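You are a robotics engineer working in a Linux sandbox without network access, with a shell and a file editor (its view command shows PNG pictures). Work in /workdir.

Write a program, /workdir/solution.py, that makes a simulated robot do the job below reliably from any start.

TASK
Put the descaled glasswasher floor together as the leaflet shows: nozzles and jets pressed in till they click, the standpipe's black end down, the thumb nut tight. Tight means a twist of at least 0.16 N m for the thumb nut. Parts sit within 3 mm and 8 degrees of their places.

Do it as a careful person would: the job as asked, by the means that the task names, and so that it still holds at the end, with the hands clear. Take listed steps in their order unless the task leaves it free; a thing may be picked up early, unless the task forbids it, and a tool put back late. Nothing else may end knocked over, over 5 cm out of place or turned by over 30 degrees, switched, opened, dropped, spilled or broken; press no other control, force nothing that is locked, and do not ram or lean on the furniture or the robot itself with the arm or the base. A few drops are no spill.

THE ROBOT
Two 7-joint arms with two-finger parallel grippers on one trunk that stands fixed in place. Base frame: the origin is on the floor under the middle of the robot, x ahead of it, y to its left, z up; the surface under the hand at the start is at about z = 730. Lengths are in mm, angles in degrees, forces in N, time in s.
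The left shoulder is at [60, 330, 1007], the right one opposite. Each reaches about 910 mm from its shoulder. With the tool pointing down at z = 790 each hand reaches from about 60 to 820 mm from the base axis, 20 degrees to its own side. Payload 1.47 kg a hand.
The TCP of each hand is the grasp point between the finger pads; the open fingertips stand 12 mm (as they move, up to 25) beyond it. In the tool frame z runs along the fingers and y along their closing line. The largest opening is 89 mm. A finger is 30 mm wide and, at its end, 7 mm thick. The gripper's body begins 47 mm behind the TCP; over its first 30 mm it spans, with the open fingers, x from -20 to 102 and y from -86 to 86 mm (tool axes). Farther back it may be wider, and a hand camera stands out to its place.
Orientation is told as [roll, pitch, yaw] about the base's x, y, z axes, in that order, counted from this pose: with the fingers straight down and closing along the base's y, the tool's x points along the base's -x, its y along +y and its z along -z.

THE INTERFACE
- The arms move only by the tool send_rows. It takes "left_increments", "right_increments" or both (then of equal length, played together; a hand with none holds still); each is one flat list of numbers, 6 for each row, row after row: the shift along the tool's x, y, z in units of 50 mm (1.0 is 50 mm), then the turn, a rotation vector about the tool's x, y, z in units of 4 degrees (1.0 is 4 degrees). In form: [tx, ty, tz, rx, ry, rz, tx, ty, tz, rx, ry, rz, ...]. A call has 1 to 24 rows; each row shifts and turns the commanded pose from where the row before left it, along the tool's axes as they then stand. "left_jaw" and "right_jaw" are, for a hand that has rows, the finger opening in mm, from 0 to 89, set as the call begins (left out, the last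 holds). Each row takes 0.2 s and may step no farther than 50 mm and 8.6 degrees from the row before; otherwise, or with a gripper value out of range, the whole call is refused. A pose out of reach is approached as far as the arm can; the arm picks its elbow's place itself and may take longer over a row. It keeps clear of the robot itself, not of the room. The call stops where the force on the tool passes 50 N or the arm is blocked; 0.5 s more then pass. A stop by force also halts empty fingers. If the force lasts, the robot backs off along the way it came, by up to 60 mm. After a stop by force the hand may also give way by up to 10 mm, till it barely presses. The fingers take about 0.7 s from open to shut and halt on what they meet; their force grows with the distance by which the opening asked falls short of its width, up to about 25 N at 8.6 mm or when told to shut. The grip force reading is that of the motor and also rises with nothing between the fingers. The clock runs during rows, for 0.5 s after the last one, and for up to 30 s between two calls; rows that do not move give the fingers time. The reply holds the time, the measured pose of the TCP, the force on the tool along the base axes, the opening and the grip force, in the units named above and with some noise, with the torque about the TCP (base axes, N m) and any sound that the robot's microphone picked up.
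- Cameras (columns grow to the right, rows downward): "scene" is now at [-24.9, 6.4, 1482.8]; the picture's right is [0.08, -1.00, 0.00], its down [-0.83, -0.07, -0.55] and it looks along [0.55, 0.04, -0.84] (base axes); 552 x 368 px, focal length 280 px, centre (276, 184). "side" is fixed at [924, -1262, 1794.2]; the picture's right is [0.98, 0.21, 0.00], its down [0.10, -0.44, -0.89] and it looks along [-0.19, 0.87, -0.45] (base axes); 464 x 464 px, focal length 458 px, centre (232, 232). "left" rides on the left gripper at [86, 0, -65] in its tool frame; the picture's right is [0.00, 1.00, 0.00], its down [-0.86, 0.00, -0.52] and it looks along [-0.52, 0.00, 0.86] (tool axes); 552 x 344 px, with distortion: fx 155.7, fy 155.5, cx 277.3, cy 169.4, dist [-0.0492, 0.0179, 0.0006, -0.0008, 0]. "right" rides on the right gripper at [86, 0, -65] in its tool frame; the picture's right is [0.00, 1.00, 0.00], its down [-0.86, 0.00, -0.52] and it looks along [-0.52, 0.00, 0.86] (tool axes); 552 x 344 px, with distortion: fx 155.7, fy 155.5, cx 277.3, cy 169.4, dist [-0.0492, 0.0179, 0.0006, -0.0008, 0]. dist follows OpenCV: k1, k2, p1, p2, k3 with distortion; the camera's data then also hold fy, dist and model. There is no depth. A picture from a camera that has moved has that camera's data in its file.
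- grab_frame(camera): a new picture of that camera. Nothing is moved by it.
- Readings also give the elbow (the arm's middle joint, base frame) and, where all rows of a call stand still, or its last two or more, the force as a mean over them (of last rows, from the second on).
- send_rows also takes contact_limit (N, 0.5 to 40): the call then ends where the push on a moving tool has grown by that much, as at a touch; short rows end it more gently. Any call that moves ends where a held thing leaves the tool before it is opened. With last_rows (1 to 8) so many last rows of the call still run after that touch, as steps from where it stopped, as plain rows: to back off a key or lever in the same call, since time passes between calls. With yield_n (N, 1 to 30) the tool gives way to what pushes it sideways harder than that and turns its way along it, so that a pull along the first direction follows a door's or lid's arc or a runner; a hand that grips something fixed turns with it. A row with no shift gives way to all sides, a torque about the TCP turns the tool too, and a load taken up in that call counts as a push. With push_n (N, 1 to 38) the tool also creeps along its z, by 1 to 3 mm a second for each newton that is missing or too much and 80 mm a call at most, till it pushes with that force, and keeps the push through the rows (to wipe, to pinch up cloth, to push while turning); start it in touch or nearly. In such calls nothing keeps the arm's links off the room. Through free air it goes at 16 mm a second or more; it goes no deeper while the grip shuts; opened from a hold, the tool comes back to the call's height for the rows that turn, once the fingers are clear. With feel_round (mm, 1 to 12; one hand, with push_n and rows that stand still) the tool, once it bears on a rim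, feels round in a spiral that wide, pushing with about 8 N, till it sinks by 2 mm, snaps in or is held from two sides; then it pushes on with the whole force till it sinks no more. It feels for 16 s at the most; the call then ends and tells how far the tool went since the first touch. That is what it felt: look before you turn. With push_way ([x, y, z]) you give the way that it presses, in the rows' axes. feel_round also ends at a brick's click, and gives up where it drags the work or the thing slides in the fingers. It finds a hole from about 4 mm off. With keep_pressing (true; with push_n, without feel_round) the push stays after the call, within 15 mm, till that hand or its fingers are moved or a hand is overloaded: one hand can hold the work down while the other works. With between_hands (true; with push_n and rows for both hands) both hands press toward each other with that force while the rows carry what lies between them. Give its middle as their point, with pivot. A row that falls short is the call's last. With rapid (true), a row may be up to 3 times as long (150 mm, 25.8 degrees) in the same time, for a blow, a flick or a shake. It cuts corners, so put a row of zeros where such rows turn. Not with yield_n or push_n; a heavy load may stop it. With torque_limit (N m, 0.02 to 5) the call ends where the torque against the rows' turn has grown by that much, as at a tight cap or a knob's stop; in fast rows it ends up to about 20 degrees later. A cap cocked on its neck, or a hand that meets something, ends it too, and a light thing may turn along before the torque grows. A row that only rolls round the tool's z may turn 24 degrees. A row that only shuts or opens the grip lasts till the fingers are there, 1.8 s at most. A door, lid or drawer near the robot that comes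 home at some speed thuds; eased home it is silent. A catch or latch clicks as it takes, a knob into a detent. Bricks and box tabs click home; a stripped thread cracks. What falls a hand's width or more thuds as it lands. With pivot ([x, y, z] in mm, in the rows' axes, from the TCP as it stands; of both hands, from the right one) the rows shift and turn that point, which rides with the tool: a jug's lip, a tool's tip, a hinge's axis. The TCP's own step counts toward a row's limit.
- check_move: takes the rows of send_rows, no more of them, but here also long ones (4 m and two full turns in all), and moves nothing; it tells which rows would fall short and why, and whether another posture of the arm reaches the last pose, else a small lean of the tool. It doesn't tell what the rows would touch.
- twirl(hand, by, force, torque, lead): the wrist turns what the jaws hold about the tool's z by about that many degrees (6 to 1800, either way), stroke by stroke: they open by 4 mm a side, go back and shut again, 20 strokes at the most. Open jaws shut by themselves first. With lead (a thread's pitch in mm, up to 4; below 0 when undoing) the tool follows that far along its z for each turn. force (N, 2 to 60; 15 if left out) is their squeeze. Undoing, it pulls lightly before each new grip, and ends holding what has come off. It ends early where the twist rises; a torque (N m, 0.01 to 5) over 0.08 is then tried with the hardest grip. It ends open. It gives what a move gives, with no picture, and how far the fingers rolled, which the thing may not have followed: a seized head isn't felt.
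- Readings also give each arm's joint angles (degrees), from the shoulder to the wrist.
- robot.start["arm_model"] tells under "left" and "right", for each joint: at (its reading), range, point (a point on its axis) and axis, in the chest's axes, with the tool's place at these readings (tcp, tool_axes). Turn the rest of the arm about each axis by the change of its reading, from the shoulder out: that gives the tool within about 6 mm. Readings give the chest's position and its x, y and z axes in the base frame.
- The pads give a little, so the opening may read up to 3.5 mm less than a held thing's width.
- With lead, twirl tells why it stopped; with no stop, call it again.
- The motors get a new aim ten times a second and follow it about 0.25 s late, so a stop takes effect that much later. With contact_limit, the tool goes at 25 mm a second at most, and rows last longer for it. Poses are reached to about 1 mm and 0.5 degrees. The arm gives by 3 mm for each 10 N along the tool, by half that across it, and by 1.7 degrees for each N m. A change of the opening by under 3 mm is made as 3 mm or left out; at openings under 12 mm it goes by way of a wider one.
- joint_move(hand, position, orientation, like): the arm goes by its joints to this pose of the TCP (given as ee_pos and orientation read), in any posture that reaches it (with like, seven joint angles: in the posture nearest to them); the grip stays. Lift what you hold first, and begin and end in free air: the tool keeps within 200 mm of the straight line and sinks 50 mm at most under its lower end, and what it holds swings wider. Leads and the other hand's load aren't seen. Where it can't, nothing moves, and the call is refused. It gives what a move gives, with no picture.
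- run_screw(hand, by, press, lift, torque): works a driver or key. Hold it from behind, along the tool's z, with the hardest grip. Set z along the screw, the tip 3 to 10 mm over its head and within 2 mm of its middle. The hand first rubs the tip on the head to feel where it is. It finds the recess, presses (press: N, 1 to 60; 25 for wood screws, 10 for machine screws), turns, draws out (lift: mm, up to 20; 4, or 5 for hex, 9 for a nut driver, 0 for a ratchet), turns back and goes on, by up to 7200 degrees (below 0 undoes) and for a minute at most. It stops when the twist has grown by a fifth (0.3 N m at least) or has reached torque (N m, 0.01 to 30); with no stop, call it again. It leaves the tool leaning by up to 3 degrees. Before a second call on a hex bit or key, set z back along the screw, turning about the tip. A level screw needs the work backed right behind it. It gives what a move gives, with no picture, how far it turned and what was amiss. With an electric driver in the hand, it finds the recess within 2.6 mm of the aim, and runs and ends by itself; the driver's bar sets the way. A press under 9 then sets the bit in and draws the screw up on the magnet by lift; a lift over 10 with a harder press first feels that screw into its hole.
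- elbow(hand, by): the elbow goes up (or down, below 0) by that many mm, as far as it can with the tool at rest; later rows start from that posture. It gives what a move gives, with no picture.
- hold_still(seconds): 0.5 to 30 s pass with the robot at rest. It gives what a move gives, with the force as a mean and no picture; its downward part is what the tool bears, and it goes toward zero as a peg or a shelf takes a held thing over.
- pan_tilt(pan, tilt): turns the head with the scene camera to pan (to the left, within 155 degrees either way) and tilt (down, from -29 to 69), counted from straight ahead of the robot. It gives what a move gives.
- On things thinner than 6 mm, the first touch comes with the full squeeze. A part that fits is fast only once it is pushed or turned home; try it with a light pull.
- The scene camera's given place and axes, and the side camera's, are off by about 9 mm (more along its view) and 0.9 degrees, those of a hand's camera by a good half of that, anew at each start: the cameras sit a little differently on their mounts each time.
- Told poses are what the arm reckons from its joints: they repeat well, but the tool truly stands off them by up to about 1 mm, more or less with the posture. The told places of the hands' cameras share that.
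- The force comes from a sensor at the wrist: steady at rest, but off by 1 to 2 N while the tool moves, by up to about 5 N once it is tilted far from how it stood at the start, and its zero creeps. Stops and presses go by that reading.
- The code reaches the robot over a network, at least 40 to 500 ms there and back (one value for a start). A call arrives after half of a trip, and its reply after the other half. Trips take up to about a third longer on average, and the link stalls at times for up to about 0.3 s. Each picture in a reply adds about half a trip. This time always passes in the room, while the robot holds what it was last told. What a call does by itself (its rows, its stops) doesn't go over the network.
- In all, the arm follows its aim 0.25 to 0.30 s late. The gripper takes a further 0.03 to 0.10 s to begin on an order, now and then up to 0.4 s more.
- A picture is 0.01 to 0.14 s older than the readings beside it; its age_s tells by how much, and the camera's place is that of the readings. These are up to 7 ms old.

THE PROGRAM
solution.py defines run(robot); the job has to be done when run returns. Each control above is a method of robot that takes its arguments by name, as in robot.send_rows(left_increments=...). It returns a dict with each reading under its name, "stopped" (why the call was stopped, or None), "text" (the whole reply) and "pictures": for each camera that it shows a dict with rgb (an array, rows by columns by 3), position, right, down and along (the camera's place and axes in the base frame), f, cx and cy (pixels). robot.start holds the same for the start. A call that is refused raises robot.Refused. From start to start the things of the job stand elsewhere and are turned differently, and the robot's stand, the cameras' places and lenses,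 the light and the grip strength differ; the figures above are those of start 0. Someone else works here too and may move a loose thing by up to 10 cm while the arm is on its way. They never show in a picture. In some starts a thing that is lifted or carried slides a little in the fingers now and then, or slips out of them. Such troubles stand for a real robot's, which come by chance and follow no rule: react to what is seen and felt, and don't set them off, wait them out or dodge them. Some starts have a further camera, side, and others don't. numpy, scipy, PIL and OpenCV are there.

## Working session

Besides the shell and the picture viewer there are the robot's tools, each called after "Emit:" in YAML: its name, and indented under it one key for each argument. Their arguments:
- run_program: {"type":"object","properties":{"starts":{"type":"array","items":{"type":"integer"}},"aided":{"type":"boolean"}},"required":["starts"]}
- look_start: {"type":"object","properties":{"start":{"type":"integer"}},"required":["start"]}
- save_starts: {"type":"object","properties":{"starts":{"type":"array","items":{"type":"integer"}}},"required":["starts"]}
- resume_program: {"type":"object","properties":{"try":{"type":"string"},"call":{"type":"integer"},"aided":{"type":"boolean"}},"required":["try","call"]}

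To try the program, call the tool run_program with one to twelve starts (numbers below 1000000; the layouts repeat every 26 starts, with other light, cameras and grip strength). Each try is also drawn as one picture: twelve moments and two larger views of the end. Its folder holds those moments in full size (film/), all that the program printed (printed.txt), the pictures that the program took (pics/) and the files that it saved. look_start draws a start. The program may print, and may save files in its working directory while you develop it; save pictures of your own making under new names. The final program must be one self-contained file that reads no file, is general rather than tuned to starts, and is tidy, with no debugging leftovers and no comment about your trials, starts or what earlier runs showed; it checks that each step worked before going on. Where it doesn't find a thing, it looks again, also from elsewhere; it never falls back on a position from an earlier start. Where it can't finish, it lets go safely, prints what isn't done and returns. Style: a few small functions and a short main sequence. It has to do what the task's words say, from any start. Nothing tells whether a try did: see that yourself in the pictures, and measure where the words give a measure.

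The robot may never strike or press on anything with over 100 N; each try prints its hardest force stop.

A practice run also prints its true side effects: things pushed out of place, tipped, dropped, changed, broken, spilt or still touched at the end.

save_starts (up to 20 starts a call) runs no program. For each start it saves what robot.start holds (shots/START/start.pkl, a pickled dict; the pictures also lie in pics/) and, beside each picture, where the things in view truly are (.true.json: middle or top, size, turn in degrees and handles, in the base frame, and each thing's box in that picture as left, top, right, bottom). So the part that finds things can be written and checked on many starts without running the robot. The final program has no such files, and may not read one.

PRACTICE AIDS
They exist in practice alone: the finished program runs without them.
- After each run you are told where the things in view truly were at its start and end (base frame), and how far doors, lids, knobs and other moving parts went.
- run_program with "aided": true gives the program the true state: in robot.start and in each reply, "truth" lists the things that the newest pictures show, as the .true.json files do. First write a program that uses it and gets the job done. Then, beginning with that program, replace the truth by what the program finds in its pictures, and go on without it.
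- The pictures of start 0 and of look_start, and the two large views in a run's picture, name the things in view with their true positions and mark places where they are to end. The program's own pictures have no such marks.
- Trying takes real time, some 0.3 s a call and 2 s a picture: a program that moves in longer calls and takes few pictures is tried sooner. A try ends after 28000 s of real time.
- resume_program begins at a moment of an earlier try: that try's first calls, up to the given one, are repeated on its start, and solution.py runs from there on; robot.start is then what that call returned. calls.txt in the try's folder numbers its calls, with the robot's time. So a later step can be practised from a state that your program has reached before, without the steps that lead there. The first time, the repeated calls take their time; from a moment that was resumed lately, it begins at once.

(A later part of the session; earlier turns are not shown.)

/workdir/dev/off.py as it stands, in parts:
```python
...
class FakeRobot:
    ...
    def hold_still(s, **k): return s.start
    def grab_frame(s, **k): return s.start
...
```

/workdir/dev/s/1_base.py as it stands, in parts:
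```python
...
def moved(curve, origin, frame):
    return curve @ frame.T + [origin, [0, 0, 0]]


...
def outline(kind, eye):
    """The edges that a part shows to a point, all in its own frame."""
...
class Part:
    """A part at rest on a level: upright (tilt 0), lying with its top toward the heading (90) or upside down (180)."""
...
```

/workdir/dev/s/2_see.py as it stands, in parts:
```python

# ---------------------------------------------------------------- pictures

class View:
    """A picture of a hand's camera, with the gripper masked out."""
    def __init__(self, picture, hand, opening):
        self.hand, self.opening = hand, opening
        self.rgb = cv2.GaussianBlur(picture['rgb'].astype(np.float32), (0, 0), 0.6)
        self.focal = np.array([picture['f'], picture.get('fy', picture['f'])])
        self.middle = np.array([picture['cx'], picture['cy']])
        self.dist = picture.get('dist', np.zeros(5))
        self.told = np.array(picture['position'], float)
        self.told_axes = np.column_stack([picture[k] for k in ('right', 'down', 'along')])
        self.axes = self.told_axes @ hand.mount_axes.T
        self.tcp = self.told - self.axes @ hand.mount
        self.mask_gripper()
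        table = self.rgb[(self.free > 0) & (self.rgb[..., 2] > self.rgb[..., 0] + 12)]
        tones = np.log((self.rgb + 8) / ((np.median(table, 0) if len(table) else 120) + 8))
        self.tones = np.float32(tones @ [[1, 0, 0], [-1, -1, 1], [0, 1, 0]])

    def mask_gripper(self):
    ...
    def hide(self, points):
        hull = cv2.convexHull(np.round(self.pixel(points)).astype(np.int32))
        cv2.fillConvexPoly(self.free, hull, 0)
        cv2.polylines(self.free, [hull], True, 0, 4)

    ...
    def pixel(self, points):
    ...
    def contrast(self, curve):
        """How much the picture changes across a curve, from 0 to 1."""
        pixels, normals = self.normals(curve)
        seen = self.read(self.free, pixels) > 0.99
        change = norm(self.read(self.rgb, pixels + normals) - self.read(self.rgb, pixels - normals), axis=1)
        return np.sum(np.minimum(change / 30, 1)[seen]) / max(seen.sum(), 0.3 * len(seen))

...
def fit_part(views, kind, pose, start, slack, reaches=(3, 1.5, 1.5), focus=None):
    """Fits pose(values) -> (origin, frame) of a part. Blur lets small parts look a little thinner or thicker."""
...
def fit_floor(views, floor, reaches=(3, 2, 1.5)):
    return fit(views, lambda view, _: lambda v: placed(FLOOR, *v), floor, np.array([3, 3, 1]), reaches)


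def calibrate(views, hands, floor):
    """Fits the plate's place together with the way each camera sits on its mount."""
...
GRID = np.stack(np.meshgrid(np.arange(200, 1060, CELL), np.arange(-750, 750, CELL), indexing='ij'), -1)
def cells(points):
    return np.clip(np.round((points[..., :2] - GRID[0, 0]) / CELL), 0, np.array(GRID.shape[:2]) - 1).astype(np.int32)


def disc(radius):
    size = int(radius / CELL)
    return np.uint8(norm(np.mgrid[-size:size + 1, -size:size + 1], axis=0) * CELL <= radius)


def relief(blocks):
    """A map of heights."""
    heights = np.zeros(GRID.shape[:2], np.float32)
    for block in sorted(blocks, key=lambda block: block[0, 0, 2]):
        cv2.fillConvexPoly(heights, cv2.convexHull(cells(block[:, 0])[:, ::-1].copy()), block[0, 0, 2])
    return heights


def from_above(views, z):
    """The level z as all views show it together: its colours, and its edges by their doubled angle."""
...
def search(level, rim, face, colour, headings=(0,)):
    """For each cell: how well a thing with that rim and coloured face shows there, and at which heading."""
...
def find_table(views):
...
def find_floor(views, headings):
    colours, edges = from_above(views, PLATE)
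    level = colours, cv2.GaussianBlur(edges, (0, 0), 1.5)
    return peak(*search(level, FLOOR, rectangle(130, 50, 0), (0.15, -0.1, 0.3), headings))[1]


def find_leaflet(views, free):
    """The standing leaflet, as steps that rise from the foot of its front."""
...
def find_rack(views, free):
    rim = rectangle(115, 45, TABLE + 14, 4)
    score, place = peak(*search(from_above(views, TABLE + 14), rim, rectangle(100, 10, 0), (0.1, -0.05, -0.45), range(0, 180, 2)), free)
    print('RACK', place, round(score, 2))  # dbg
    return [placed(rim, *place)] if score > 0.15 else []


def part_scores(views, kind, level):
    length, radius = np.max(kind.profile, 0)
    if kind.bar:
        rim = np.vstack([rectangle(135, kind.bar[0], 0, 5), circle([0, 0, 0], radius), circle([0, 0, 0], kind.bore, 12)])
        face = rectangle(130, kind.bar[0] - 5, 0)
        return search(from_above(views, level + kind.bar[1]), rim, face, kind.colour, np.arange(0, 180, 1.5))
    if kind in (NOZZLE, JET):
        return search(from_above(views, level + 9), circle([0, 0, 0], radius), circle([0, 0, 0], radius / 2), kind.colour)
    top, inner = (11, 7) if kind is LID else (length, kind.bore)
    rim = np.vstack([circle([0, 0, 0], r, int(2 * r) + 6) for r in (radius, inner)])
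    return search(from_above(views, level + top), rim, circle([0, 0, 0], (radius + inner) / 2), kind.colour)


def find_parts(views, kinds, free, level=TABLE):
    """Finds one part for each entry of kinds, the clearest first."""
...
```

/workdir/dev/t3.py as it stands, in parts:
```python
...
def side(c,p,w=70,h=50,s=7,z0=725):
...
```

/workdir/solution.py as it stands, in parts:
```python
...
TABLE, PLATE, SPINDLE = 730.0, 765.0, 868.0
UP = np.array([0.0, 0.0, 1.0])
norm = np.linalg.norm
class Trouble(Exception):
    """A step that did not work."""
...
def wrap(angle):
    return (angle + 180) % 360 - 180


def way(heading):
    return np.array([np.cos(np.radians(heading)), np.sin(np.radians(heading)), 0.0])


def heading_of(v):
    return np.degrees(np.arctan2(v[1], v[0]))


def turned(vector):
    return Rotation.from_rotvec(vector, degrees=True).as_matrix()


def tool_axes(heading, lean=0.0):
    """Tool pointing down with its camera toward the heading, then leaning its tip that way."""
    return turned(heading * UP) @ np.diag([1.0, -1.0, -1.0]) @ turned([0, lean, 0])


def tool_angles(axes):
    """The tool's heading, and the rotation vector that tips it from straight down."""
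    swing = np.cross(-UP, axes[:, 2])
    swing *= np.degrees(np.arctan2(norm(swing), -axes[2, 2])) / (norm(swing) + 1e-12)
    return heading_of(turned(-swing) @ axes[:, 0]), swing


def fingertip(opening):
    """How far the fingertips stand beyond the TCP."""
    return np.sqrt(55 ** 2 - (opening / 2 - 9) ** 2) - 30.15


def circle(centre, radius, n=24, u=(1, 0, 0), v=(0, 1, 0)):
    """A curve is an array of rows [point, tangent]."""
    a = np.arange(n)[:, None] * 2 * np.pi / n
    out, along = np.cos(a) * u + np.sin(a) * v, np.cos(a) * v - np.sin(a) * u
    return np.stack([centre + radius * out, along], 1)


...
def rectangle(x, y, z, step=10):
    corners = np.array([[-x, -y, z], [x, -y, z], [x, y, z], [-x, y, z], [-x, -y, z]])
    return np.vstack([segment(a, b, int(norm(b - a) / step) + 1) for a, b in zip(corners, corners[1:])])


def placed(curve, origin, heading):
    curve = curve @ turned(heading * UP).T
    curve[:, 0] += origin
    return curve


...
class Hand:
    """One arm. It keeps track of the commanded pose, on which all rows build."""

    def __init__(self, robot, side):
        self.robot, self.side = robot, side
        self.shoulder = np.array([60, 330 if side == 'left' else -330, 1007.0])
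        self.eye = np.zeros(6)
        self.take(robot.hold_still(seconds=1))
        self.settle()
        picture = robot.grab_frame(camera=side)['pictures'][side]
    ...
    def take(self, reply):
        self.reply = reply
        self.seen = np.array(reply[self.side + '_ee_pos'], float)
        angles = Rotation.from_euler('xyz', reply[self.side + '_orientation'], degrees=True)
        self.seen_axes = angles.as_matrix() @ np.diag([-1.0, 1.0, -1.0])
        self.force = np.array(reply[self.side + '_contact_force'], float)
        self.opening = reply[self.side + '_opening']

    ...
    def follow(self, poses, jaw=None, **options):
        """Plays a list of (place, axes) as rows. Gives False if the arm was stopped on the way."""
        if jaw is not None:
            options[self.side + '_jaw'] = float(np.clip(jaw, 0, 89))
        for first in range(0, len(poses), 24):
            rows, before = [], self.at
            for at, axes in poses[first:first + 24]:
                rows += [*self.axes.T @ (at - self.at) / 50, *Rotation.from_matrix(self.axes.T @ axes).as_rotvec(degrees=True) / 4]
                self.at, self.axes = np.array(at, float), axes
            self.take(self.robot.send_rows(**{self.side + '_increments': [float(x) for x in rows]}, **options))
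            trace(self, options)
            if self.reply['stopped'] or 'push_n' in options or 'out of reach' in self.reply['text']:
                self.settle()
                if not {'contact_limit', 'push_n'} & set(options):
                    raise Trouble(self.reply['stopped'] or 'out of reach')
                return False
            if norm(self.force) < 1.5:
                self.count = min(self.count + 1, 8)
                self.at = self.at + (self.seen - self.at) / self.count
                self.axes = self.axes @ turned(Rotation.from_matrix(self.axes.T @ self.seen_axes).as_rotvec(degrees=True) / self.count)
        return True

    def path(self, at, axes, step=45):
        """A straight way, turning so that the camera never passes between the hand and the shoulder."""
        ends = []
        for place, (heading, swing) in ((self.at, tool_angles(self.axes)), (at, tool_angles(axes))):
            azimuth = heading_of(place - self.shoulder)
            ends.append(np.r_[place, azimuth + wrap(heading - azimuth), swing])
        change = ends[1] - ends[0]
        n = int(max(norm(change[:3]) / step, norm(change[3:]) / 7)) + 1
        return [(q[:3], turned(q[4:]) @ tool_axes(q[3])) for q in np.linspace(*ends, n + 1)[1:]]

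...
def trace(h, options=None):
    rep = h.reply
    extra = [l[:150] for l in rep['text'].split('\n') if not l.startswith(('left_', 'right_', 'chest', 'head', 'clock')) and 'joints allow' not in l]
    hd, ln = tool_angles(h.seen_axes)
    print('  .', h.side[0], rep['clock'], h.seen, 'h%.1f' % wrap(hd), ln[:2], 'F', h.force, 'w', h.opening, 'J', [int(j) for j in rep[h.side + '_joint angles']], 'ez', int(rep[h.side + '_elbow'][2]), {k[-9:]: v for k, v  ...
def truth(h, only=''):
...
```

View /tmp/a.png

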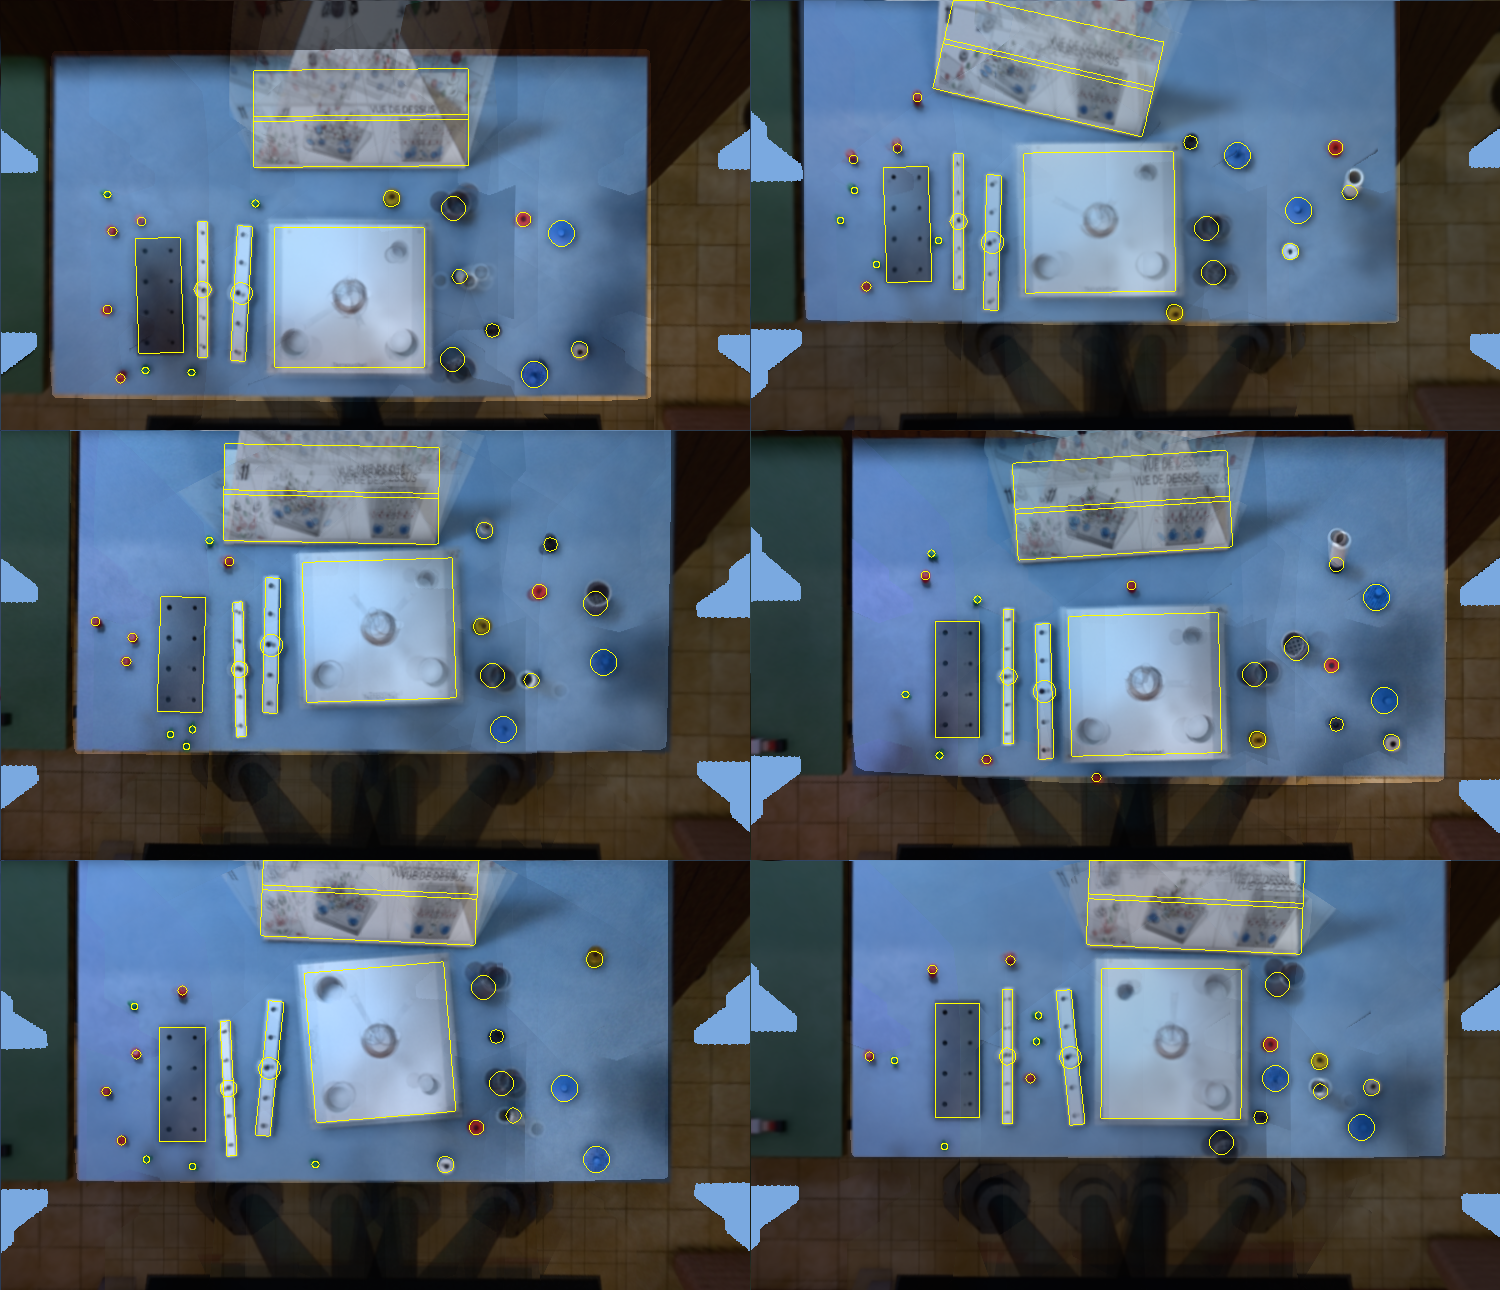

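```bash
cd /workdir/dev/s && python3 - <<'E'
p='2_see.py'; t=open(p).read()
t=t.replace("""        return search(from_above(views, level + 9), circle([0, 0, 0], radius), circle([0, 0, 0], radius / 2), kind.colour)""",
"""        rim, face = circle([0, 0, 0], radius), circle([0, 0, 0], radius / 2)
        return search(from_above(views, level + (13 if kind is NOZZLE else 8)), rim, face, kind.colour)""")
t+='''

# ---------------------------------------------------------------- parts from close by

def shadow(view, part, corner, size):
    """The share of each pixel of a patch that a part covers."""
    rings = view.pixel(np.array([moved(circle([0, 0, h], r, 16), part.origin, part.frame)[:, 0] for h, r in part.kind.profile]))
    rings = np.round((rings - corner + 0.5) * 4 - 0.5).astype(np.int32)
    image = np.zeros((4 * size, 4 * size), np.float32)
    for a, b in zip(rings, rings[1:]):
        cv2.fillConvexPoly(image, cv2.convexHull(np.vstack([a, b])), 1)
    return cv2.GaussianBlur(cv2.resize(image, (size, size), interpolation=cv2.INTER_AREA), (0, 0), 1)


def find_rest(views, part, size=64):
    """Tells from its coloured patch whether a part stands, lies or is upside down."""
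    patches = []
    for view in views:
        corner = np.round(view.pixel(part.middle)).astype(int) - size // 2
        pixels = corner + np.mgrid[:size, :size].T
        off = norm(view.read(view.tones, pixels)[..., :2] - part.kind.colour[:2], axis=2) / norm(part.kind.colour[:2])
        patches.append((view, corner, np.clip(1.6 - 1.8 * off, 0, 1), view.read(view.free, pixels)))

    def miss(place, tilt):
        guess = Part(part.kind, *place, tilt, part.level)
        return np.concatenate([((shadow(view, guess, corner, size) - seen) * free).ravel() for view, corner, seen, free in patches])

    results = []
    for tilt, heading in [(0, 0), (180, 0)] + [(90, a) for a in range(0, 360, 45)]:
        place = np.array([part.x, part.y, heading], float)
        for _ in range(7):
            slopes = np.column_stack([(miss(place + d, tilt) - miss(place - d, tilt)) / 2 for d in np.diag([1, 1, 8.0])])
            place -= np.linalg.solve(slopes.T @ slopes + 0.1 * np.eye(3), slopes.T @ miss(place, tilt)) * [1, 1, 8]
        results.append((np.sum(miss(place, tilt) ** 2), *place, tilt))
    print('  REST', [(round(float(r[0])), r[4], int(r[3] % 360)) for r in sorted(results)[:6]])  # dbg
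    return Part(part.kind, *min(results)[1:], part.level)


def locate(views, part):
    """Measures how a loose part rests; the last view has to show it there."""
    if part.kind in (NOZZLE, JET):
        part = find_rest(views, part)
    else:
        views = views[-1:]

    def pose(v):
        return part.at(*v).origin, part.at(*v).frame

    turns = part.kind.bar or part.tilt == 90
    reaches = (2, 1.5) if part.kind in (NOZZLE, JET) else (5, 3, 1.5)
    place, found = fit_part(views, part.kind, pose, [part.x, part.y, part.heading], [3, 3, 8 if turns else 0.01], reaches)
    print('  LOCATE', part.kind.name, part.tilt, place, found)  # dbg
    if found[-1] < 0.35:
        raise Trouble(f'the {part.kind.name} is not where it was')
    return part.at(*place)


def measure_arm(view, arm, focus=None):
    """An arm on the spindle turns freely and may tip a little."""
    def pose(v):
        frame = turned(v[2] * UP) @ turned([0, v[3], 0])
        return np.array([v[0], v[1], arm.level + 9 + 0.25 * abs(v[3])]) - 9 * frame[:, 2], frame

    curve = outline(arm.kind, arm.frame.T @ (view.told - arm.origin))
    start = max(([arm.x, arm.y, arm.heading + a, tip] for a in np.arange(-15, 15, 0.6) for tip in np.arange(-4, 4.1, 0.8)),
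                key=lambda v: view.contrast(moved(curve, *pose(v))))
    values, found = fit_part([view], arm.kind, pose, start, [0.7, 0.7, 5, 3], (2, 1.5, 1.5), focus)
    print('  ARM', values, found)  # dbg
    if found[0] < 0.25:
        raise Trouble(f'the {arm.kind.name} does not show on the spindle')
    return arm.at(*values[:3])
'''
open(p,'w').write(t)
E
cat > 3_move.py <<'E'


# ---------------------------------------------------------------- the hands

class Hand:
    """One arm. It keeps track of the commanded pose, on which all rows build."""

    def __init__(self, robot, side):
        self.robot, self.side, self.sign = robot, side, 1 if side == 'left' else -1
        self.shoulder = np.array([60, 330 * self.sign, 1007.0])
        self.home = np.array([400, 450 * self.sign, 1000.0])
        self.eye, self.grip = np.zeros(6), None
        self.reset_posture()
        self.read(robot.hold_still(seconds=0.5))
        picture = robot.grab_frame(camera=side)['pictures'][side]
        self.mount = self.seen_axes.T @ (picture['position'] - self.seen)
        self.mount_axes = self.seen_axes.T @ np.column_stack([picture[k] for k in ('right', 'down', 'along')])

    def read(self, reply, anew=True):
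        self.reply = reply
        self.seen = np.array(reply[self.side + '_ee_pos'], float)
        angles = Rotation.from_euler('xyz', reply[self.side + '_orientation'], degrees=True)
        self.seen_axes = angles.as_matrix() @ np.diag([-1.0, 1.0, -1.0])
        self.force = np.array(reply[self.side + '_contact_force'], float)
        self.opening = reply[self.side + '_opening']
        if anew:
            self.at, self.axes, self.count = self.seen, self.seen_axes, 1
        elif norm(self.force) < 1.5:
            self.count = min(self.count + 1, 8)
            self.at = self.at + (self.seen - self.at) / self.count
            self.axes = self.axes @ turned(Rotation.from_matrix(self.axes.T @ self.seen_axes).as_rotvec(degrees=True) / self.count)
        trace(self)  # dbg

    def reset_posture(self):
        self.read(self.robot.joint_move(hand=self.side, position=self.home.tolist(), orientation=[0, 0, 180],
                                        like=[-19, -22, 0, 133, 0, 68, -19]))

    def look(self):
        view = View(self.robot.grab_frame(camera=self.side)['pictures'][self.side], self, self.opening)
        keep(view)  # dbg
        return view

    def follow(self, poses, jaw=None, **options):
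        """Plays a list of (place, axes) as rows. Gives False where a touch that was asked for ended them."""
        if jaw is not None:
            options[self.side + '_jaw'] = float(np.clip(jaw, 0, 89))
        for first in range(0, len(poses), 24):
            rows = []
            for at, axes in poses[first:first + 24]:
                rows += [*self.axes.T @ (at - self.at) / 50, *Rotation.from_matrix(self.axes.T @ axes).as_rotvec(degrees=True) / 4]
                self.at, self.axes = at, axes
            reply = self.robot.send_rows(**{self.side + '_increments': [float(x) for x in rows]}, **options)
            ended = reply['stopped'] or ('out of reach' in reply['text'] and 'out of reach')
            self.read(reply, anew=ended or 'push_n' in options)
            if self.grip and self.opening < self.grip.width - 4.5:
                name, self.grip = self.grip.kind.name, None
                raise Trouble(f'the {name} slipped out of the fingers')
            if ended and not {'contact_limit', 'push_n'} & set(options):
                raise Trouble(ended)
            if ended:
                return False
        return True

    def path(self, at, axes, step=45, start=None, longer=0):
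        """A straight way, turning so that the camera never passes between the hand and the shoulder."""
        ends = []
        for place, (heading, swing) in ((self.at if start is None else start, tool_angles(self.axes)), (at, tool_angles(axes))):
            azimuth = heading_of(place - self.shoulder)
            ends.append(np.r_[place, azimuth + wrap(heading - azimuth), swing])
        change = ends[1] - ends[0]
        n = int(max((norm(change[:3]) + longer) / step, norm(change[3:]) / 7)) + 1
        return [(q[:3], turned(q[4:]) @ tool_axes(q[3])) for q in np.linspace(*ends, n + 1)[1:]]

    def go(self, at, axes=None, step=45, **options):
        return self.follow(self.path(np.array(at, float), self.axes if axes is None else axes, step), **options)

    def jaw(self, opening):
        self.follow([(self.at, self.axes)] * 2, jaw=opening)

    def release(self, gap=12):
        self.grip = None
        self.jaw(self.opening + gap)

    def strain(self, at, axes):
        """What poses cost the arm; no end of it where they are out of reach."""
        flange = at - 247 * axes[..., 2] - self.shoulder
        aside = flange - np.sum(flange * axes[..., 2], -1, keepdims=True) * axes[..., 2]
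        stretch = norm(flange - 76 * aside / norm(aside, axis=-1, keepdims=True), axis=-1)
        twist = abs(wrap(heading_of(axes[..., 0].T) - heading_of(flange.T)))
        cost = (np.maximum(stretch - 600, 0) / 20) ** 2 + (np.maximum(300 - stretch, 0) / 70) ** 2 + (twist / 110) ** 2
        return np.where((stretch > 644) | (stretch < 150) | (twist > 155), np.inf, cost)


def gripper_points(opening):
    """Points all over the gripper's underside, in the tool's frame."""
    fingers = [[x, side * (opening / 2 + y), fingertip(opening) - z] for side in (1, -1) for x in (-15, -7.5, 0, 7.5, 15)
               for y, z in ((0, 0), (7, 0), (12, 19), (14, 35), (20, 42), (27, 48), (35, 54), (42, 58))]
    palm = [[x, y, -47] for x in range(-20, 103, 10) for y in range(-40, 41, 10) if x <= 20 or abs(y) <= 30]
    wrist = [circle([0, 0, -z], radius, 30)[:, 0] for z, radius in ((75, 50), (110, 55), (150, 65), (200, 90), (247, 125))]
    return np.vstack([fingers, palm, *wrist])


class Room:
    """The heights of all that is in the way, with several margins."""

    def __init__(self, blocks):
        heights = np.maximum(relief(blocks), TABLE - 20)
        self.maps = np.array([cv2.dilate(heights, disc(margin)) + margin / 2 for margin in (2, 4, 8, 14)])

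    def crowding(self, points):
        i, j = np.moveaxis(cells(points), -1, 0)
        return np.tensordot([20, 2, 0.6, 0.2], np.sqrt((points[..., 2] < self.maps[:, i, j]).sum(-1)), 1)

    def cost(self, hand, at, axes, points):
        return hand.strain(at, axes) + self.crowding(at[..., None, :] + points @ np.swapaxes(axes, -1, -2))


class Grip:
    """How a part sits in a hand. The pads close on the vertical through a point, their lowest corner level with it."""

    def __init__(self, hand, part, point, width, heading, lean):
        self.hand, self.kind, self.tilt, self.width, self.lean = hand, part.kind, part.tilt, width, lean
        axes = tool_axes(heading, lean)
        at = point + (15 - lean / 3) * np.sin(np.radians(lean)) * UP - axes @ [-lean / 3, 0, fingertip(width)]
        self.origin, self.frame = axes.T @ (part.origin - at), axes.T @ part.frame

    @classmethod
    def upright(cls, hand, kind, lean):
        part = Part(kind, 0, 0)
        return cls(hand, part, part.origin + kind.grip * UP, 2 * np.interp(kind.grip + 1, *np.transpose(kind.profile)), 0, lean)

    def pose(self, origin, frame):
        """The tool's pose that puts the part there."""
        axes = frame @ self.frame.T
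        return origin - axes @ self.origin, axes

    def cost(self, room, origin, frame, top, gap=12):
        """The cost of holding the part there, and of bringing its bottom down from the height top."""
        at, axes = self.pose(origin, frame)
        return room.cost(self.hand, at, axes, gripper_points(self.width + gap)) + self.hand.strain(at + (top - origin[2]) * UP, axes)

    def points(self):
        part = Part(self.kind, 0, 0, level=0)
        rims = np.vstack(part.blocks())[:, 0]
        return self.origin + np.vstack([rims, rims * [1, 1, 0], [[0, 0, 0]]]) @ self.frame.T

    def where(self):
        return self.hand.seen + self.hand.seen_axes @ self.origin

    def go(self, origin, frame, **options):
        return self.hand.go(*self.pose(origin, frame), **options)

    def measure(self):
        """Looks where the part sits between the pads. Gives the view, with the part masked out."""
        view = self.hand.look()

        def pose(v):
            return view.tcp + view.axes @ (self.origin + self.frame[:, :2] @ v), view.axes @ self.frame

        shift, found = fit_part([view], self.kind, pose, [0, 0], [5, 1])
        print('  HELD', self.kind.name, shift, found)  # dbg
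        self.origin = self.origin + self.frame[:, :2] @ shift
        view.hide(view.tcp + self.points() @ view.axes.T)
        return view


# ---------------------------------------------------------------- the workplace

class Bench:
    """What is known of the table and all on it."""

    def __init__(self, robot):
        self.left, self.right = self.hands = [Hand(robot, side) for side in ('left', 'right')]
        self.floor = self.table = None
        self.others, self.loose, self.fitted, self.angles = [], [], [], {}

    def site(self, kind, spot=(0, 0)):
        """A part in its place: spot is given on the plate or, for nozzles and jets, on their arm."""
        heading = self.angles.get({NOZZLE: WASH, JET: RINSE}.get(kind, kind), self.floor[2])
        x, y, _ = self.floor + turned(heading * UP) @ [*spot, 0]
        return Part(kind, x, y, heading, level=kind.seat)

    def open_spots(self, kind):
        spots = {PIPE: [PIPE_HOLE], CUP: CUP_HOLES, LID: CUP_HOLES,
                 NOZZLE: [(x, 0) for x in WASH.holes], JET: [(x, 0) for x in RINSE.holes]}.get(kind, [(0, 0)])
        return [spot for spot in spots if (kind, spot) not in self.fitted]

    def missing(self):
        return [kind for kind in KINDS for _ in self.open_spots(kind)]

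    def spindle(self):
        return np.r_[self.floor[:2], SPINDLE]

    def floor_blocks(self, without=()):
        shapes = rectangle(150, 140, PLATE, 4), circle([0, 0, 785], 30), circle([0, 0, SPINDLE], 5)
        parts = [self.site(*entry) for entry in self.fitted if entry[0] not in without]
        return [placed(shape, *self.floor) for shape in shapes] + [block for part in parts for block in part.blocks()]

    def blocks(self, without=()):
        loose = [block for part in self.loose if part not in without for block in part.blocks()]
        return self.floor_blocks(without) + self.others + loose

    def free(self, blocks, margin=0):
        return cv2.dilate(self.table, disc(10)) * (cv2.dilate(relief(blocks), disc(margin)) == 0)

    def travel(self, hand, at, axes, jaw=None, alone=True):
        """Moves a hand up, across and down, by the lowest way that is clear."""
        other = self.right if hand is self.left else self.left
        if alone and norm(other.at - other.home) > 20:
            self.park(other)
        room = Room(self.blocks())
        points = np.vstack([gripper_points(hand.opening), gripper_points(jaw or hand.opening)] + ([hand.grip.points()] if hand.grip else []))
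        rises = range(0, 300, 25)
        for up, down, back in sorted(((a, b, c) for a in rises for b in rises for c in (0, 80, 160)), key=lambda r: r @ np.array([1, 1, 2])):
            start, end = hand.at + up * UP, at + down * UP
            if room.cost(hand, start, hand.axes, points) > 50 + hand.strain(hand.at, hand.axes):
                continue
            poses = [(start, hand.axes)] + hand.path(end, axes, 45, start, 3.2 * back)
            places, frames = (np.array(x) for x in zip(*poses))
            places[:, 0] -= back * np.sin(np.linspace(0, np.pi, len(poses)))
            swept = places[:, None] + points @ np.swapaxes(frames, 1, 2)
            if np.isfinite(hand.strain(places[1:], frames[1:]).sum()) and not room.crowding(np.linspace(swept[:-1], swept[1:], 4)).any():
                break
        else:
            raise Trouble('there is no clear way')
        print('  WAY', up, down, back)  # dbg
        if up:
            hand.go(start)
        hand.follow(list(zip(places, frames))[1:], jaw=jaw)
        if down:
            hand.go(at)

    def park(self, hand):
        self.travel(hand, hand.home, tool_axes(0), alone=False)
        if abs(hand.reply[hand.side + '_joint angles'][2]) > 15:
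            hand.reset_posture()

    def look_at(self, point, distance, hands=None, turn=0):
        """Looks down at a point, the camera turned aside from the arm's direction by about that much."""
        room, points, options = Room(self.blocks()), gripper_points(70), []
        for hand in hands or self.hands:
            azimuth = heading_of(point - hand.shoulder)
            for off, lean, slant in ((a, b, c) for a in range(-135, 136, 15) for b in (0, 15, 30, 45) for c in (10, 20, 32)):
                axes = tool_axes(azimuth + turn + off, lean)
                at = point - axes @ (distance * turned([0, -slant, 0])[:, 2] + hand.mount)
                cost = room.cost(hand, at, axes, points) + 3 * room.crowding(at - 10 * UP + points @ axes.T)
                options.append((cost + abs(off) / 15 + abs(slant - lean - 15) / 15 + norm(at - hand.at) / 400, hand, at, axes))
        cost, hand, at, axes = min(options, key=lambda option: option[0])
        if cost > 40:
            raise Trouble('there is no place to look from')
        self.travel(hand, at, axes, jaw=70)
        return hand.look()

    def overview(self):
        views = []
        for hand in self.hands:
            if self.table is not None:
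                self.park(hand)
            for y, lean in ((500, 0), (410, 30), (130, 30)):
                hand.go([530, hand.sign * y, 955], tool_axes(-90 * hand.sign, lean), jaw=89)
                views.append(hand.look())
            hand.go(hand.home, tool_axes(0))
        return views

    def meet(self):
        """Finds the plate and the leaflet roughly, then measures the plate and the cameras from close by."""
        views = self.overview()
        self.table, self.floor = find_table(views), find_floor(views, range(0, 180, 3))
        self.others = find_leaflet(views, self.free(self.floor_blocks(), 4))
        middle = np.r_[self.floor[:2], PLATE]
        close = [self.look_at(middle, distance, [hand], turn) for hand in self.hands for distance, turn in ((250, -70), (200, 0), (250, 70))]
        self.floor = calibrate(close, self.hands, self.floor)
        self.take_stock(views + close)

    def survey(self, extra):
        """Looks the table over again, and from so many places more."""
        views = self.overview()
        floor, found = fit_floor(views, find_floor(views, self.floor[2] + np.arange(-30, 31, 3)), (4, 2, 1.5))
        print('REFLOOR', floor - self.floor, found)  # dbg
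        if norm(floor - self.floor) > 2:
            self.angles = {kind: angle + floor[2] - self.floor[2] for kind, angle in self.angles.items()}
            self.floor = floor
        for angle in np.arange(extra) * 137.5:
            views.append(self.look_at(np.r_[self.floor[:2], TABLE] + way(angle) * [150, 350, 0], 260, turn=60 * np.sin(angle)))
        self.take_stock(views)

    def take_stock(self, views):
        for view in views:
            view.mask_gripper()
        self.table = find_table(views)
        self.others = find_leaflet(views, self.free(self.floor_blocks()))
        self.others += find_rack(views, self.free(self.floor_blocks() + self.others))
        self.loose = find_parts(views, self.missing(), self.free(self.floor_blocks() + self.others))
        stock(self)  # dbg
E
cat > 4_job.py <<'E'


# ---------------------------------------------------------------- planning

HOVER = 55
GOOD = 22


def upright(heading):
    return turned(heading * UP)


def entry_height(kind):
    """The height at which a part's bottom first meets what takes it."""
    return {PIPE: PLATE, CUP: PLATE, LID: CUP.seat + 40}.get(kind, SPINDLE)


def end_height(kind):
    """How far down the hand brings a part. The bush slides the rest of its way, or the spindle would meet the palm."""
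    return {BUSH: 797, NUT: SPINDLE - 3}.get(kind, kind.seat)


def fitting_cost(bench, room, grip, site, heading):
    origin, frame = np.r_[site.x, site.y, end_height(site.kind)], upright(heading)
    cost = grip.cost(room, origin, frame, entry_height(site.kind) + 15)
    if site.kind in (NOZZLE, JET):
        cost += grip.hand.strain(*grip.pose(bench.spindle() + 15 * UP, frame)) / 2
    return cost


def working_cost(bench, room, kind, heading):
    """How hard the holes of an arm are to reach at this heading."""
    small = NOZZLE if kind is WASH else JET
    cost = 30 * (kind is RINSE and abs(wrap(heading - bench.angles[WASH], 180)) < 22)
    for hand in bench.hands if kind is WASH else [bench.right]:
        grips = [Grip.upright(hand, small, lean) for lean in (0, 15, 30, 40)]
        for along in kind.holes[::3]:
            site = Part(small, *(bench.spindle() + along * way(heading))[:2])
            cost += min(15, *(fitting_cost(bench, room, grip, site, heading + side) + grip.lean / 8 for grip in grips for side in (90, -90)))
    return cost / (2 if kind is WASH else 1)


def ways_to_fit(bench, kind):
    """For each hand and lean of the tool, the best way to fit a part: (cost, grip, spot, heading)."""
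    room, goals = Room(bench.blocks()), []
    for spot in bench.open_spots(kind):
        if kind in (NOZZLE, JET):
            goals += [(abs(off) / 5 - abs(spot[0]) / 50, spot, bench.site(kind).heading + side + off) for side in (90, -90) for off in (-15, 0, 15)]
        elif kind.bar:
            costs = {heading: working_cost(bench, room, kind, heading) for heading in range(0, 180, 10)}
            goals += [(cost - min(costs.values()), spot, heading + side) for heading, cost in costs.items() for side in (0, 180)]
        else:
            goals += [(0, spot, heading) for heading in range(0, 360, 15)]
    grips = [Grip.upright(hand, kind, lean) for hand in bench.hands for lean in ((0, 2, 4, 6) if kind is NUT else (0, 10, 20, 30, 40))]
    return [min(((cost + grip.lean / (1 if kind is NUT else 8) + fitting_cost(bench, room, grip, bench.site(kind, spot), heading), grip, spot, heading)
                 for cost, spot, heading in goals), key=lambda option: option[0]) for grip in grips]


def headings_to_take(part):
    """The headings at which a part may be thought to rest, as far as a grip is concerned."""
    if part.kind.bar:
        return part.heading, part.heading + 180
    return [part.heading] if part.tilt == 90 else range(0, 360, 15)


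def best_take(room, grips, part):
    """The cheapest of these grips on a part: (cost, grip, part as gripped, gap of the open fingers)."""
    turns = [part.at(part.x, part.y, heading) for heading in headings_to_take(part)]
    return min(((grip.cost(room, turn.origin, turn.frame, turn.origin[2] + HOVER, gap) + (gap < 16), grip, turn, gap)
                for grip in grips for turn in turns for gap in (16, 8)), key=lambda option: option[0])


def passing_grip(hand, part):
    """A grip on the bottom end, which leaves the top to the other hand."""
    part, stub = part.at(0, 0, 0), part.kind.grip - 3.2
    width = 2 * np.interp(stub, *np.transpose(part.kind.profile))
    if part.tilt == 180:
        return Grip(hand, part, part.origin - stub * UP, width, 0, 0)
    return Grip(hand, part, np.r_[part.origin[0] + stub - 15, 0, part.level + max(1.5, part.radius - 10)], width, 180, 0)


def shifting_grips(hand, part):
    """Grips that serve to move a part as it rests."""
    part, leans = part.at(0, 0, 0), (0, 15, 30, 40)
    if part.tilt == 0:
        return [Grip.upright(hand, part.kind, lean) for lean in leans]
    low = np.array([0, 0, part.level + 1.5])
    if part.tilt == 180:
        return [Grip(hand, part, low, 2 * part.radius, 0, lean) for lean in leans]
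    thickest = np.mean([h for h, r in part.kind.profile if r == part.radius]) - part.length / 2
    return ([Grip(hand, part, low + [thickest, 0, 0], 2 * part.radius, heading, lean) for heading in (0, 180) for lean in leans]
            + [Grip(hand, part, low, part.length, heading, lean) for heading in (90, -90) for lean in leans])


def best_plan(bench, room, part, ways):
    """The cheapest way from where a part rests to its place: (cost, take, way to fit)."""
    if part.tilt:
        take = best_take(room, [passing_grip(bench.left, part)], part)
        pairs = [(take, option) for option in ways if option[1].hand is bench.right]
    else:
        pairs = [(best_take(room, [option[1]], part), option) for option in ways if np.isfinite(option[0])]
    return min(((take[0] + option[0], take, option) for take, option in pairs), key=lambda plan: plan[0], default=(np.inf, None, None))


# ---------------------------------------------------------------- taking and handing on

def pick_up(bench, part, ways):
    """Takes a part. Gives the way to fit it, or None if it first has to be put somewhere better."""
    views = [bench.look_at(part.middle, 170, turn=50 * np.sign(part.y))]
    planned = None
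    for _ in range(4):
        seen = locate(views[-2:], part)
        bench.loose[bench.loose.index(part)] = part = seen
        if planned and planned.tilt == part.tilt and (part.tilt != 90 or abs(wrap(planned.heading - part.heading)) < 15):
            break
        room = Room(bench.blocks(without=[part]))
        cost, take, option = best_plan(bench, room, part, ways)
        if cost > GOOD + min(option[0] for option in ways):
            take, option = best_take(room, [grip for hand in bench.hands for grip in shifting_grips(hand, part)], part), None
        _, grip, planned, gap = take
        print('PLAN', part.kind.name, part.tilt, round(cost, 1), grip.hand.side, 'lean', grip.lean, 'h', round(planned.heading), 'gap', gap, round(take[0], 1), option and (round(option[0], 1), option[1].lean, *option[2:]))  # dbg
        if take[0] > 150:
            raise Trouble(f'the {part.kind.name} is out of reach')
        at, axes = grip.pose(planned.origin, planned.frame)
        bench.travel(grip.hand, at + HOVER * UP, axes, jaw=grip.width + gap)
        views.append(grip.hand.look())
    else:
        raise Trouble(f'it is not clear how the {part.kind.name} rests')
    if part.kind.bar or part.tilt == 90:
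        planned = part.at(part.x, part.y, planned.heading + wrap(part.heading - planned.heading, 180))
    else:
        planned = part.at(part.x, part.y, planned.heading)
    grip.go(planned.origin + 30 * UP, planned.frame)
    if not grip.go(planned.origin, planned.frame, step=5, contact_limit=5) and grip.where()[2] > planned.origin[2] + 2:
        raise Trouble(f'the fingers met something at the {part.kind.name}')
    close_on(grip, planned.origin, planned.frame)
    bench.loose.remove(part)
    return grip.hand, option


def close_on(grip, origin, frame):
    hand = grip.hand
    hand.jaw(0)
    if not -4.5 < hand.opening - grip.width < 1.5:
        raise Trouble(f'the fingers missed the {grip.kind.name}')
    grip.origin, grip.frame = hand.seen_axes.T @ (origin - hand.seen), hand.seen_axes.T @ frame
    hand.grip = grip


def set_down(bench, grip, ways):
    """Puts the held part on a free spot of the table from which it can be fitted."""
    room, near = Room(bench.blocks()), grip.where()
    reach = 150 if grip.kind.bar else 45
    free = cv2.erode(bench.table, disc(60)) * bench.free(bench.blocks(), reach)
    options = []
    for x, y in GRID[::20, ::20][free[::20, ::20] > 0]:
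        cost, _, part, _ = best_take(room, [grip], Part(grip.kind, x, y, 0, grip.tilt)) if grip.tilt != 90 else (np.inf, 0, 0, 0)
        parts = [Part(grip.kind, x, y, heading, 90) for heading in range(0, 360, 30)] if grip.tilt == 90 else [part]
        options += [(grip.cost(room, p.origin, p.frame, p.origin[2] + HOVER) + norm(p.origin - near) / 100, p) for p in parts]
    options = sorted((option for option in options if option[0] < 100), key=lambda option: option[0])[:150 if grip.tilt == 90 else 30]
    if not options:
        raise Trouble(f'there is no room for the {grip.kind.name}')
    _, part = min(options, key=lambda option: option[0] + min(best_plan(bench, room, option[1], ways)[0], 100))
    print('SET DOWN', part.x, part.y, part.heading)  # dbg
    bench.travel(grip.hand, *grip.pose(part.origin + 15 * UP, part.frame))
    grip.go(part.origin - UP, part.frame, step=3, contact_limit=3)
    grip.hand.release()
    bench.loose.append(part)


def hand_over(bench, giving, taking):
    """The left hand holds the part out with its top to the right hand, which takes it as if it stood upright."""
    frame = turned([giving.tilt / 2, 0, 0])
    offered = frame @ turned([0, 0, -90] if giving.tilt == 90 else [0, 0, 90]) @ (np.eye(3) if giving.tilt == 90 else giving.frame)
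    axis, room, near = frame[:, 2], Room(bench.blocks()), giving.where()
    inside = cv2.erode(bench.table, disc(90))[::15, ::15] > 0
    places = [np.array([x, y, z]) for x, y in GRID[::15, ::15][inside] if abs(y) < 300 and x < 650 for z in range(830, 1050, 30)]
    place = min(places, key=lambda p: 3 * giving.cost(room, p - 20 * UP, offered, p[2]) + 3 * taking.cost(room, p - 20 * UP, frame, p[2], 30)
                + p[2] / 30 + norm(p - near) / 150)
    print('HAND OVER', place)  # dbg
    bench.travel(giving.hand, *giving.pose(place, offered))
    bench.travel(taking.hand, *taking.pose(giving.where() + 110 * axis, frame), jaw=taking.width + 24, alone=False)
    taking.go(giving.where() + 25 * axis, frame)
    view = taking.hand.look()
    shift, found = fit_part([view], giving.kind, lambda v: (giving.where() + frame[:, :2] @ v, frame), [0, 0], [5, 1.5], (4, 2, 1.5))
    print('  OFFERED', shift, found)  # dbg
    origin = giving.where() + frame[:, :2] @ shift
    taking.go(origin, frame, step=6, contact_limit=5)
    close_on(taking, origin, frame)
    giving.hand.release(24)
    giving.hand.go(giving.hand.at - 60 * giving.hand.axes[:, 2])
    bench.park(giving.hand)


# ---------------------------------------------------------------- fitting

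def lower_on(bench, grip, spot, heading):
    """Lowers a part into its hole or over the spindle, feeling round where it bears on a rim."""
    hand, kind, frame = grip.hand, grip.kind, upright(heading)
    entry, end = entry_height(kind), end_height(kind)
    site = bench.site(kind, spot).origin * [1, 1, 0]
    bench.travel(hand, *grip.pose(site + (entry + 15) * UP, frame))
    floor, found = fit_floor([grip.measure()], bench.floor)
    print('  FLOOR', floor - bench.floor, found)  # dbg
    if found[0] < 0.3 or norm(floor - bench.floor) > 3:
        raise Trouble('the floor plate is not where it was')
    grip.go(site + (entry + 3) * UP, frame, step=8)
    for _ in range(4):
        grip.go(site + end * UP, frame, step=4, contact_limit=4)
        print('  LOWER', grip.where() - site - end * UP, hand.force)  # dbg
        if grip.where()[2] < end + (1.8 if kind is NUT else 3):
            return
        hand.follow([(hand.at, hand.axes)] * 2, push_n=8, feel_round=4, push_way=(hand.axes.T @ -UP).tolist())
        site = grip.where() * [1, 1, 0]
    raise Trouble(f'the {kind.name} does not go down')


def tighten(hand):
    """Runs the nut down its thread."""
    hand.grip = None
    for _ in range(6):
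        hand.read(hand.robot.twirl(hand=hand.side, by=1800, force=15, torque=0.25, lead=1.5))
        if 'torque asked' in (hand.reply['stopped'] or ''):
            return
    raise Trouble('the thumb nut does not come tight')


def touch_off(bench, grip, frame):
    """Touches the spindle's top with the stem to learn how far it stands out of the fingers."""
    top = bench.spindle()
    bench.travel(grip.hand, *grip.pose(top + 15 * UP, frame))
    grip.measure()
    grip.go(top + 5 * UP, frame, step=5)
    if grip.go(top - 8 * UP, frame, step=1.5, contact_limit=2):
        raise Trouble(f'the {grip.kind.name} sits askew in the fingers')
    print('  TOUCH', grip.where() - top, grip.hand.force)  # dbg
    grip.origin = grip.origin + grip.frame[:, 2] * (top[2] - grip.where()[2])
    grip.go(top + 15 * UP, frame)


def slide_in(grip, hole, outward, frame, depth):
    """Lands the stem short of the hole and slides it outward till it drops in. Gives the aim and the idle force."""
    hand = grip.hand
    grip.go(hole - 3.5 * outward + 2 * UP, frame, step=8)
    idle, aim = hand.force, hole - 3.5 * outward - depth * UP - 0.9 * way(heading_of(hole - hand.shoulder))
    grip.go(aim, frame, step=2.5)
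    landed = grip.where()[2]
    for step in [2.0] + 14 * [0.8]:
        aim = aim + step * outward
        grip.go(aim, frame)
        force = hand.force - idle
        print('    slide', np.array([outward, np.cross(UP, outward), UP]) @ (grip.where() - hole), np.array([outward, np.cross(UP, outward), UP]) @ force)  # dbg
        if grip.where()[2] < landed - 0.6 and -force @ outward > force[2]:
            return aim, idle
        if (grip.where() - hole) @ outward > 3.5:
            break
    return None, idle


def press_home(grip, aim, idle, outward, frame):
    """Presses in small steps, giving way sideways, till the part clicks."""
    hand = grip.hand
    down = 1.2 * UP + 0.4 * way(heading_of(aim - hand.shoulder))
    for step in range(24):
        aim = aim + 0.4 * ((hand.force - idle) @ outward) * outward - (step > 0) * down
        grip.go(aim, frame)
        print('    press', grip.where(), np.array([outward, np.cross(UP, outward), UP]) @ (hand.force - idle))  # dbg
        if 'snap' in hand.reply['text']:
            return True
        if hand.force[2] - idle[2] > 22:
            break
    return False


def press_in(bench, grip, spot, heading):
    """Presses a nozzle or jet into its arm. The arm tips under the push, so the part is set to lean outward."""
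    hand, kind, along = grip.hand, grip.kind, spot[0]
    carrier = WASH if kind is NOZZLE else RINSE
    turn = heading - bench.angles[carrier]

    def aim_at(arm):
        outward = np.sign(along) * way(arm.heading)
        hole = arm.origin + along * way(arm.heading) + carrier.bar[1] * UP
        return hole, outward, turned(3 * np.cross(UP, outward)) @ upright(arm.heading + turn)

    for aside in (0, 0.8, -0.8, 0):
        if not aside:
            touch_off(bench, grip, upright(heading))
        hole, outward, frame = aim_at(bench.site(carrier))
        bench.travel(hand, *grip.pose(hole + 16 * UP - 15 * frame[:, 0], frame))
        arm = measure_arm(grip.measure(), bench.site(carrier), along)
        bench.angles[carrier] = arm.heading
        hole, outward, frame = aim_at(arm)
        aim, idle = slide_in(grip, hole + aside * np.cross(UP, outward), outward, frame, 2.5 + 0.06 * abs(along))
        if aim is not None and press_home(grip, aim, idle, outward, frame):
            grip.go(np.r_[grip.where()[:2], kind.seat], frame, step=3)
            return
        hand.go(hand.at + 20 * UP, step=5)
    raise Trouble(f'the {kind.name} does not click in')


def fit_next(bench, kind):
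    """Fits one part of a kind."""
    for _ in range(4):
        parts = [part for part in bench.loose if part.kind is kind]
        if not parts:
            raise Trouble(f'no {kind.name} was found')
        ways = ways_to_fit(bench, kind)
        part = min(parts, key=lambda part: best_plan(bench, Room(bench.blocks(without=[part])), part, ways)[0])
        hand, option = pick_up(bench, part, ways)
        if option:
            break
        set_down(bench, hand.grip, ways_to_fit(bench, kind))
    else:
        raise Trouble(f'the {kind.name} cannot be brought to its place')
    _, grip, spot, heading = option
    if grip is not hand.grip:
        hand_over(bench, hand.grip, grip)
    (press_in if kind in (NOZZLE, JET) else lower_on)(bench, grip, spot, heading)
    if kind is NUT:
        tighten(grip.hand)
    grip.hand.release()
    bench.fitted.append((kind, spot))
    if kind.bar:
        bench.angles[kind] = heading
    bench.park(grip.hand)
    report(bench, kind)  # dbg


def align(bench, kind):
    """Turns an arm between open fingers: the wash arm along the line of the cups, the rinse arm across it."""
    for _ in range(4):
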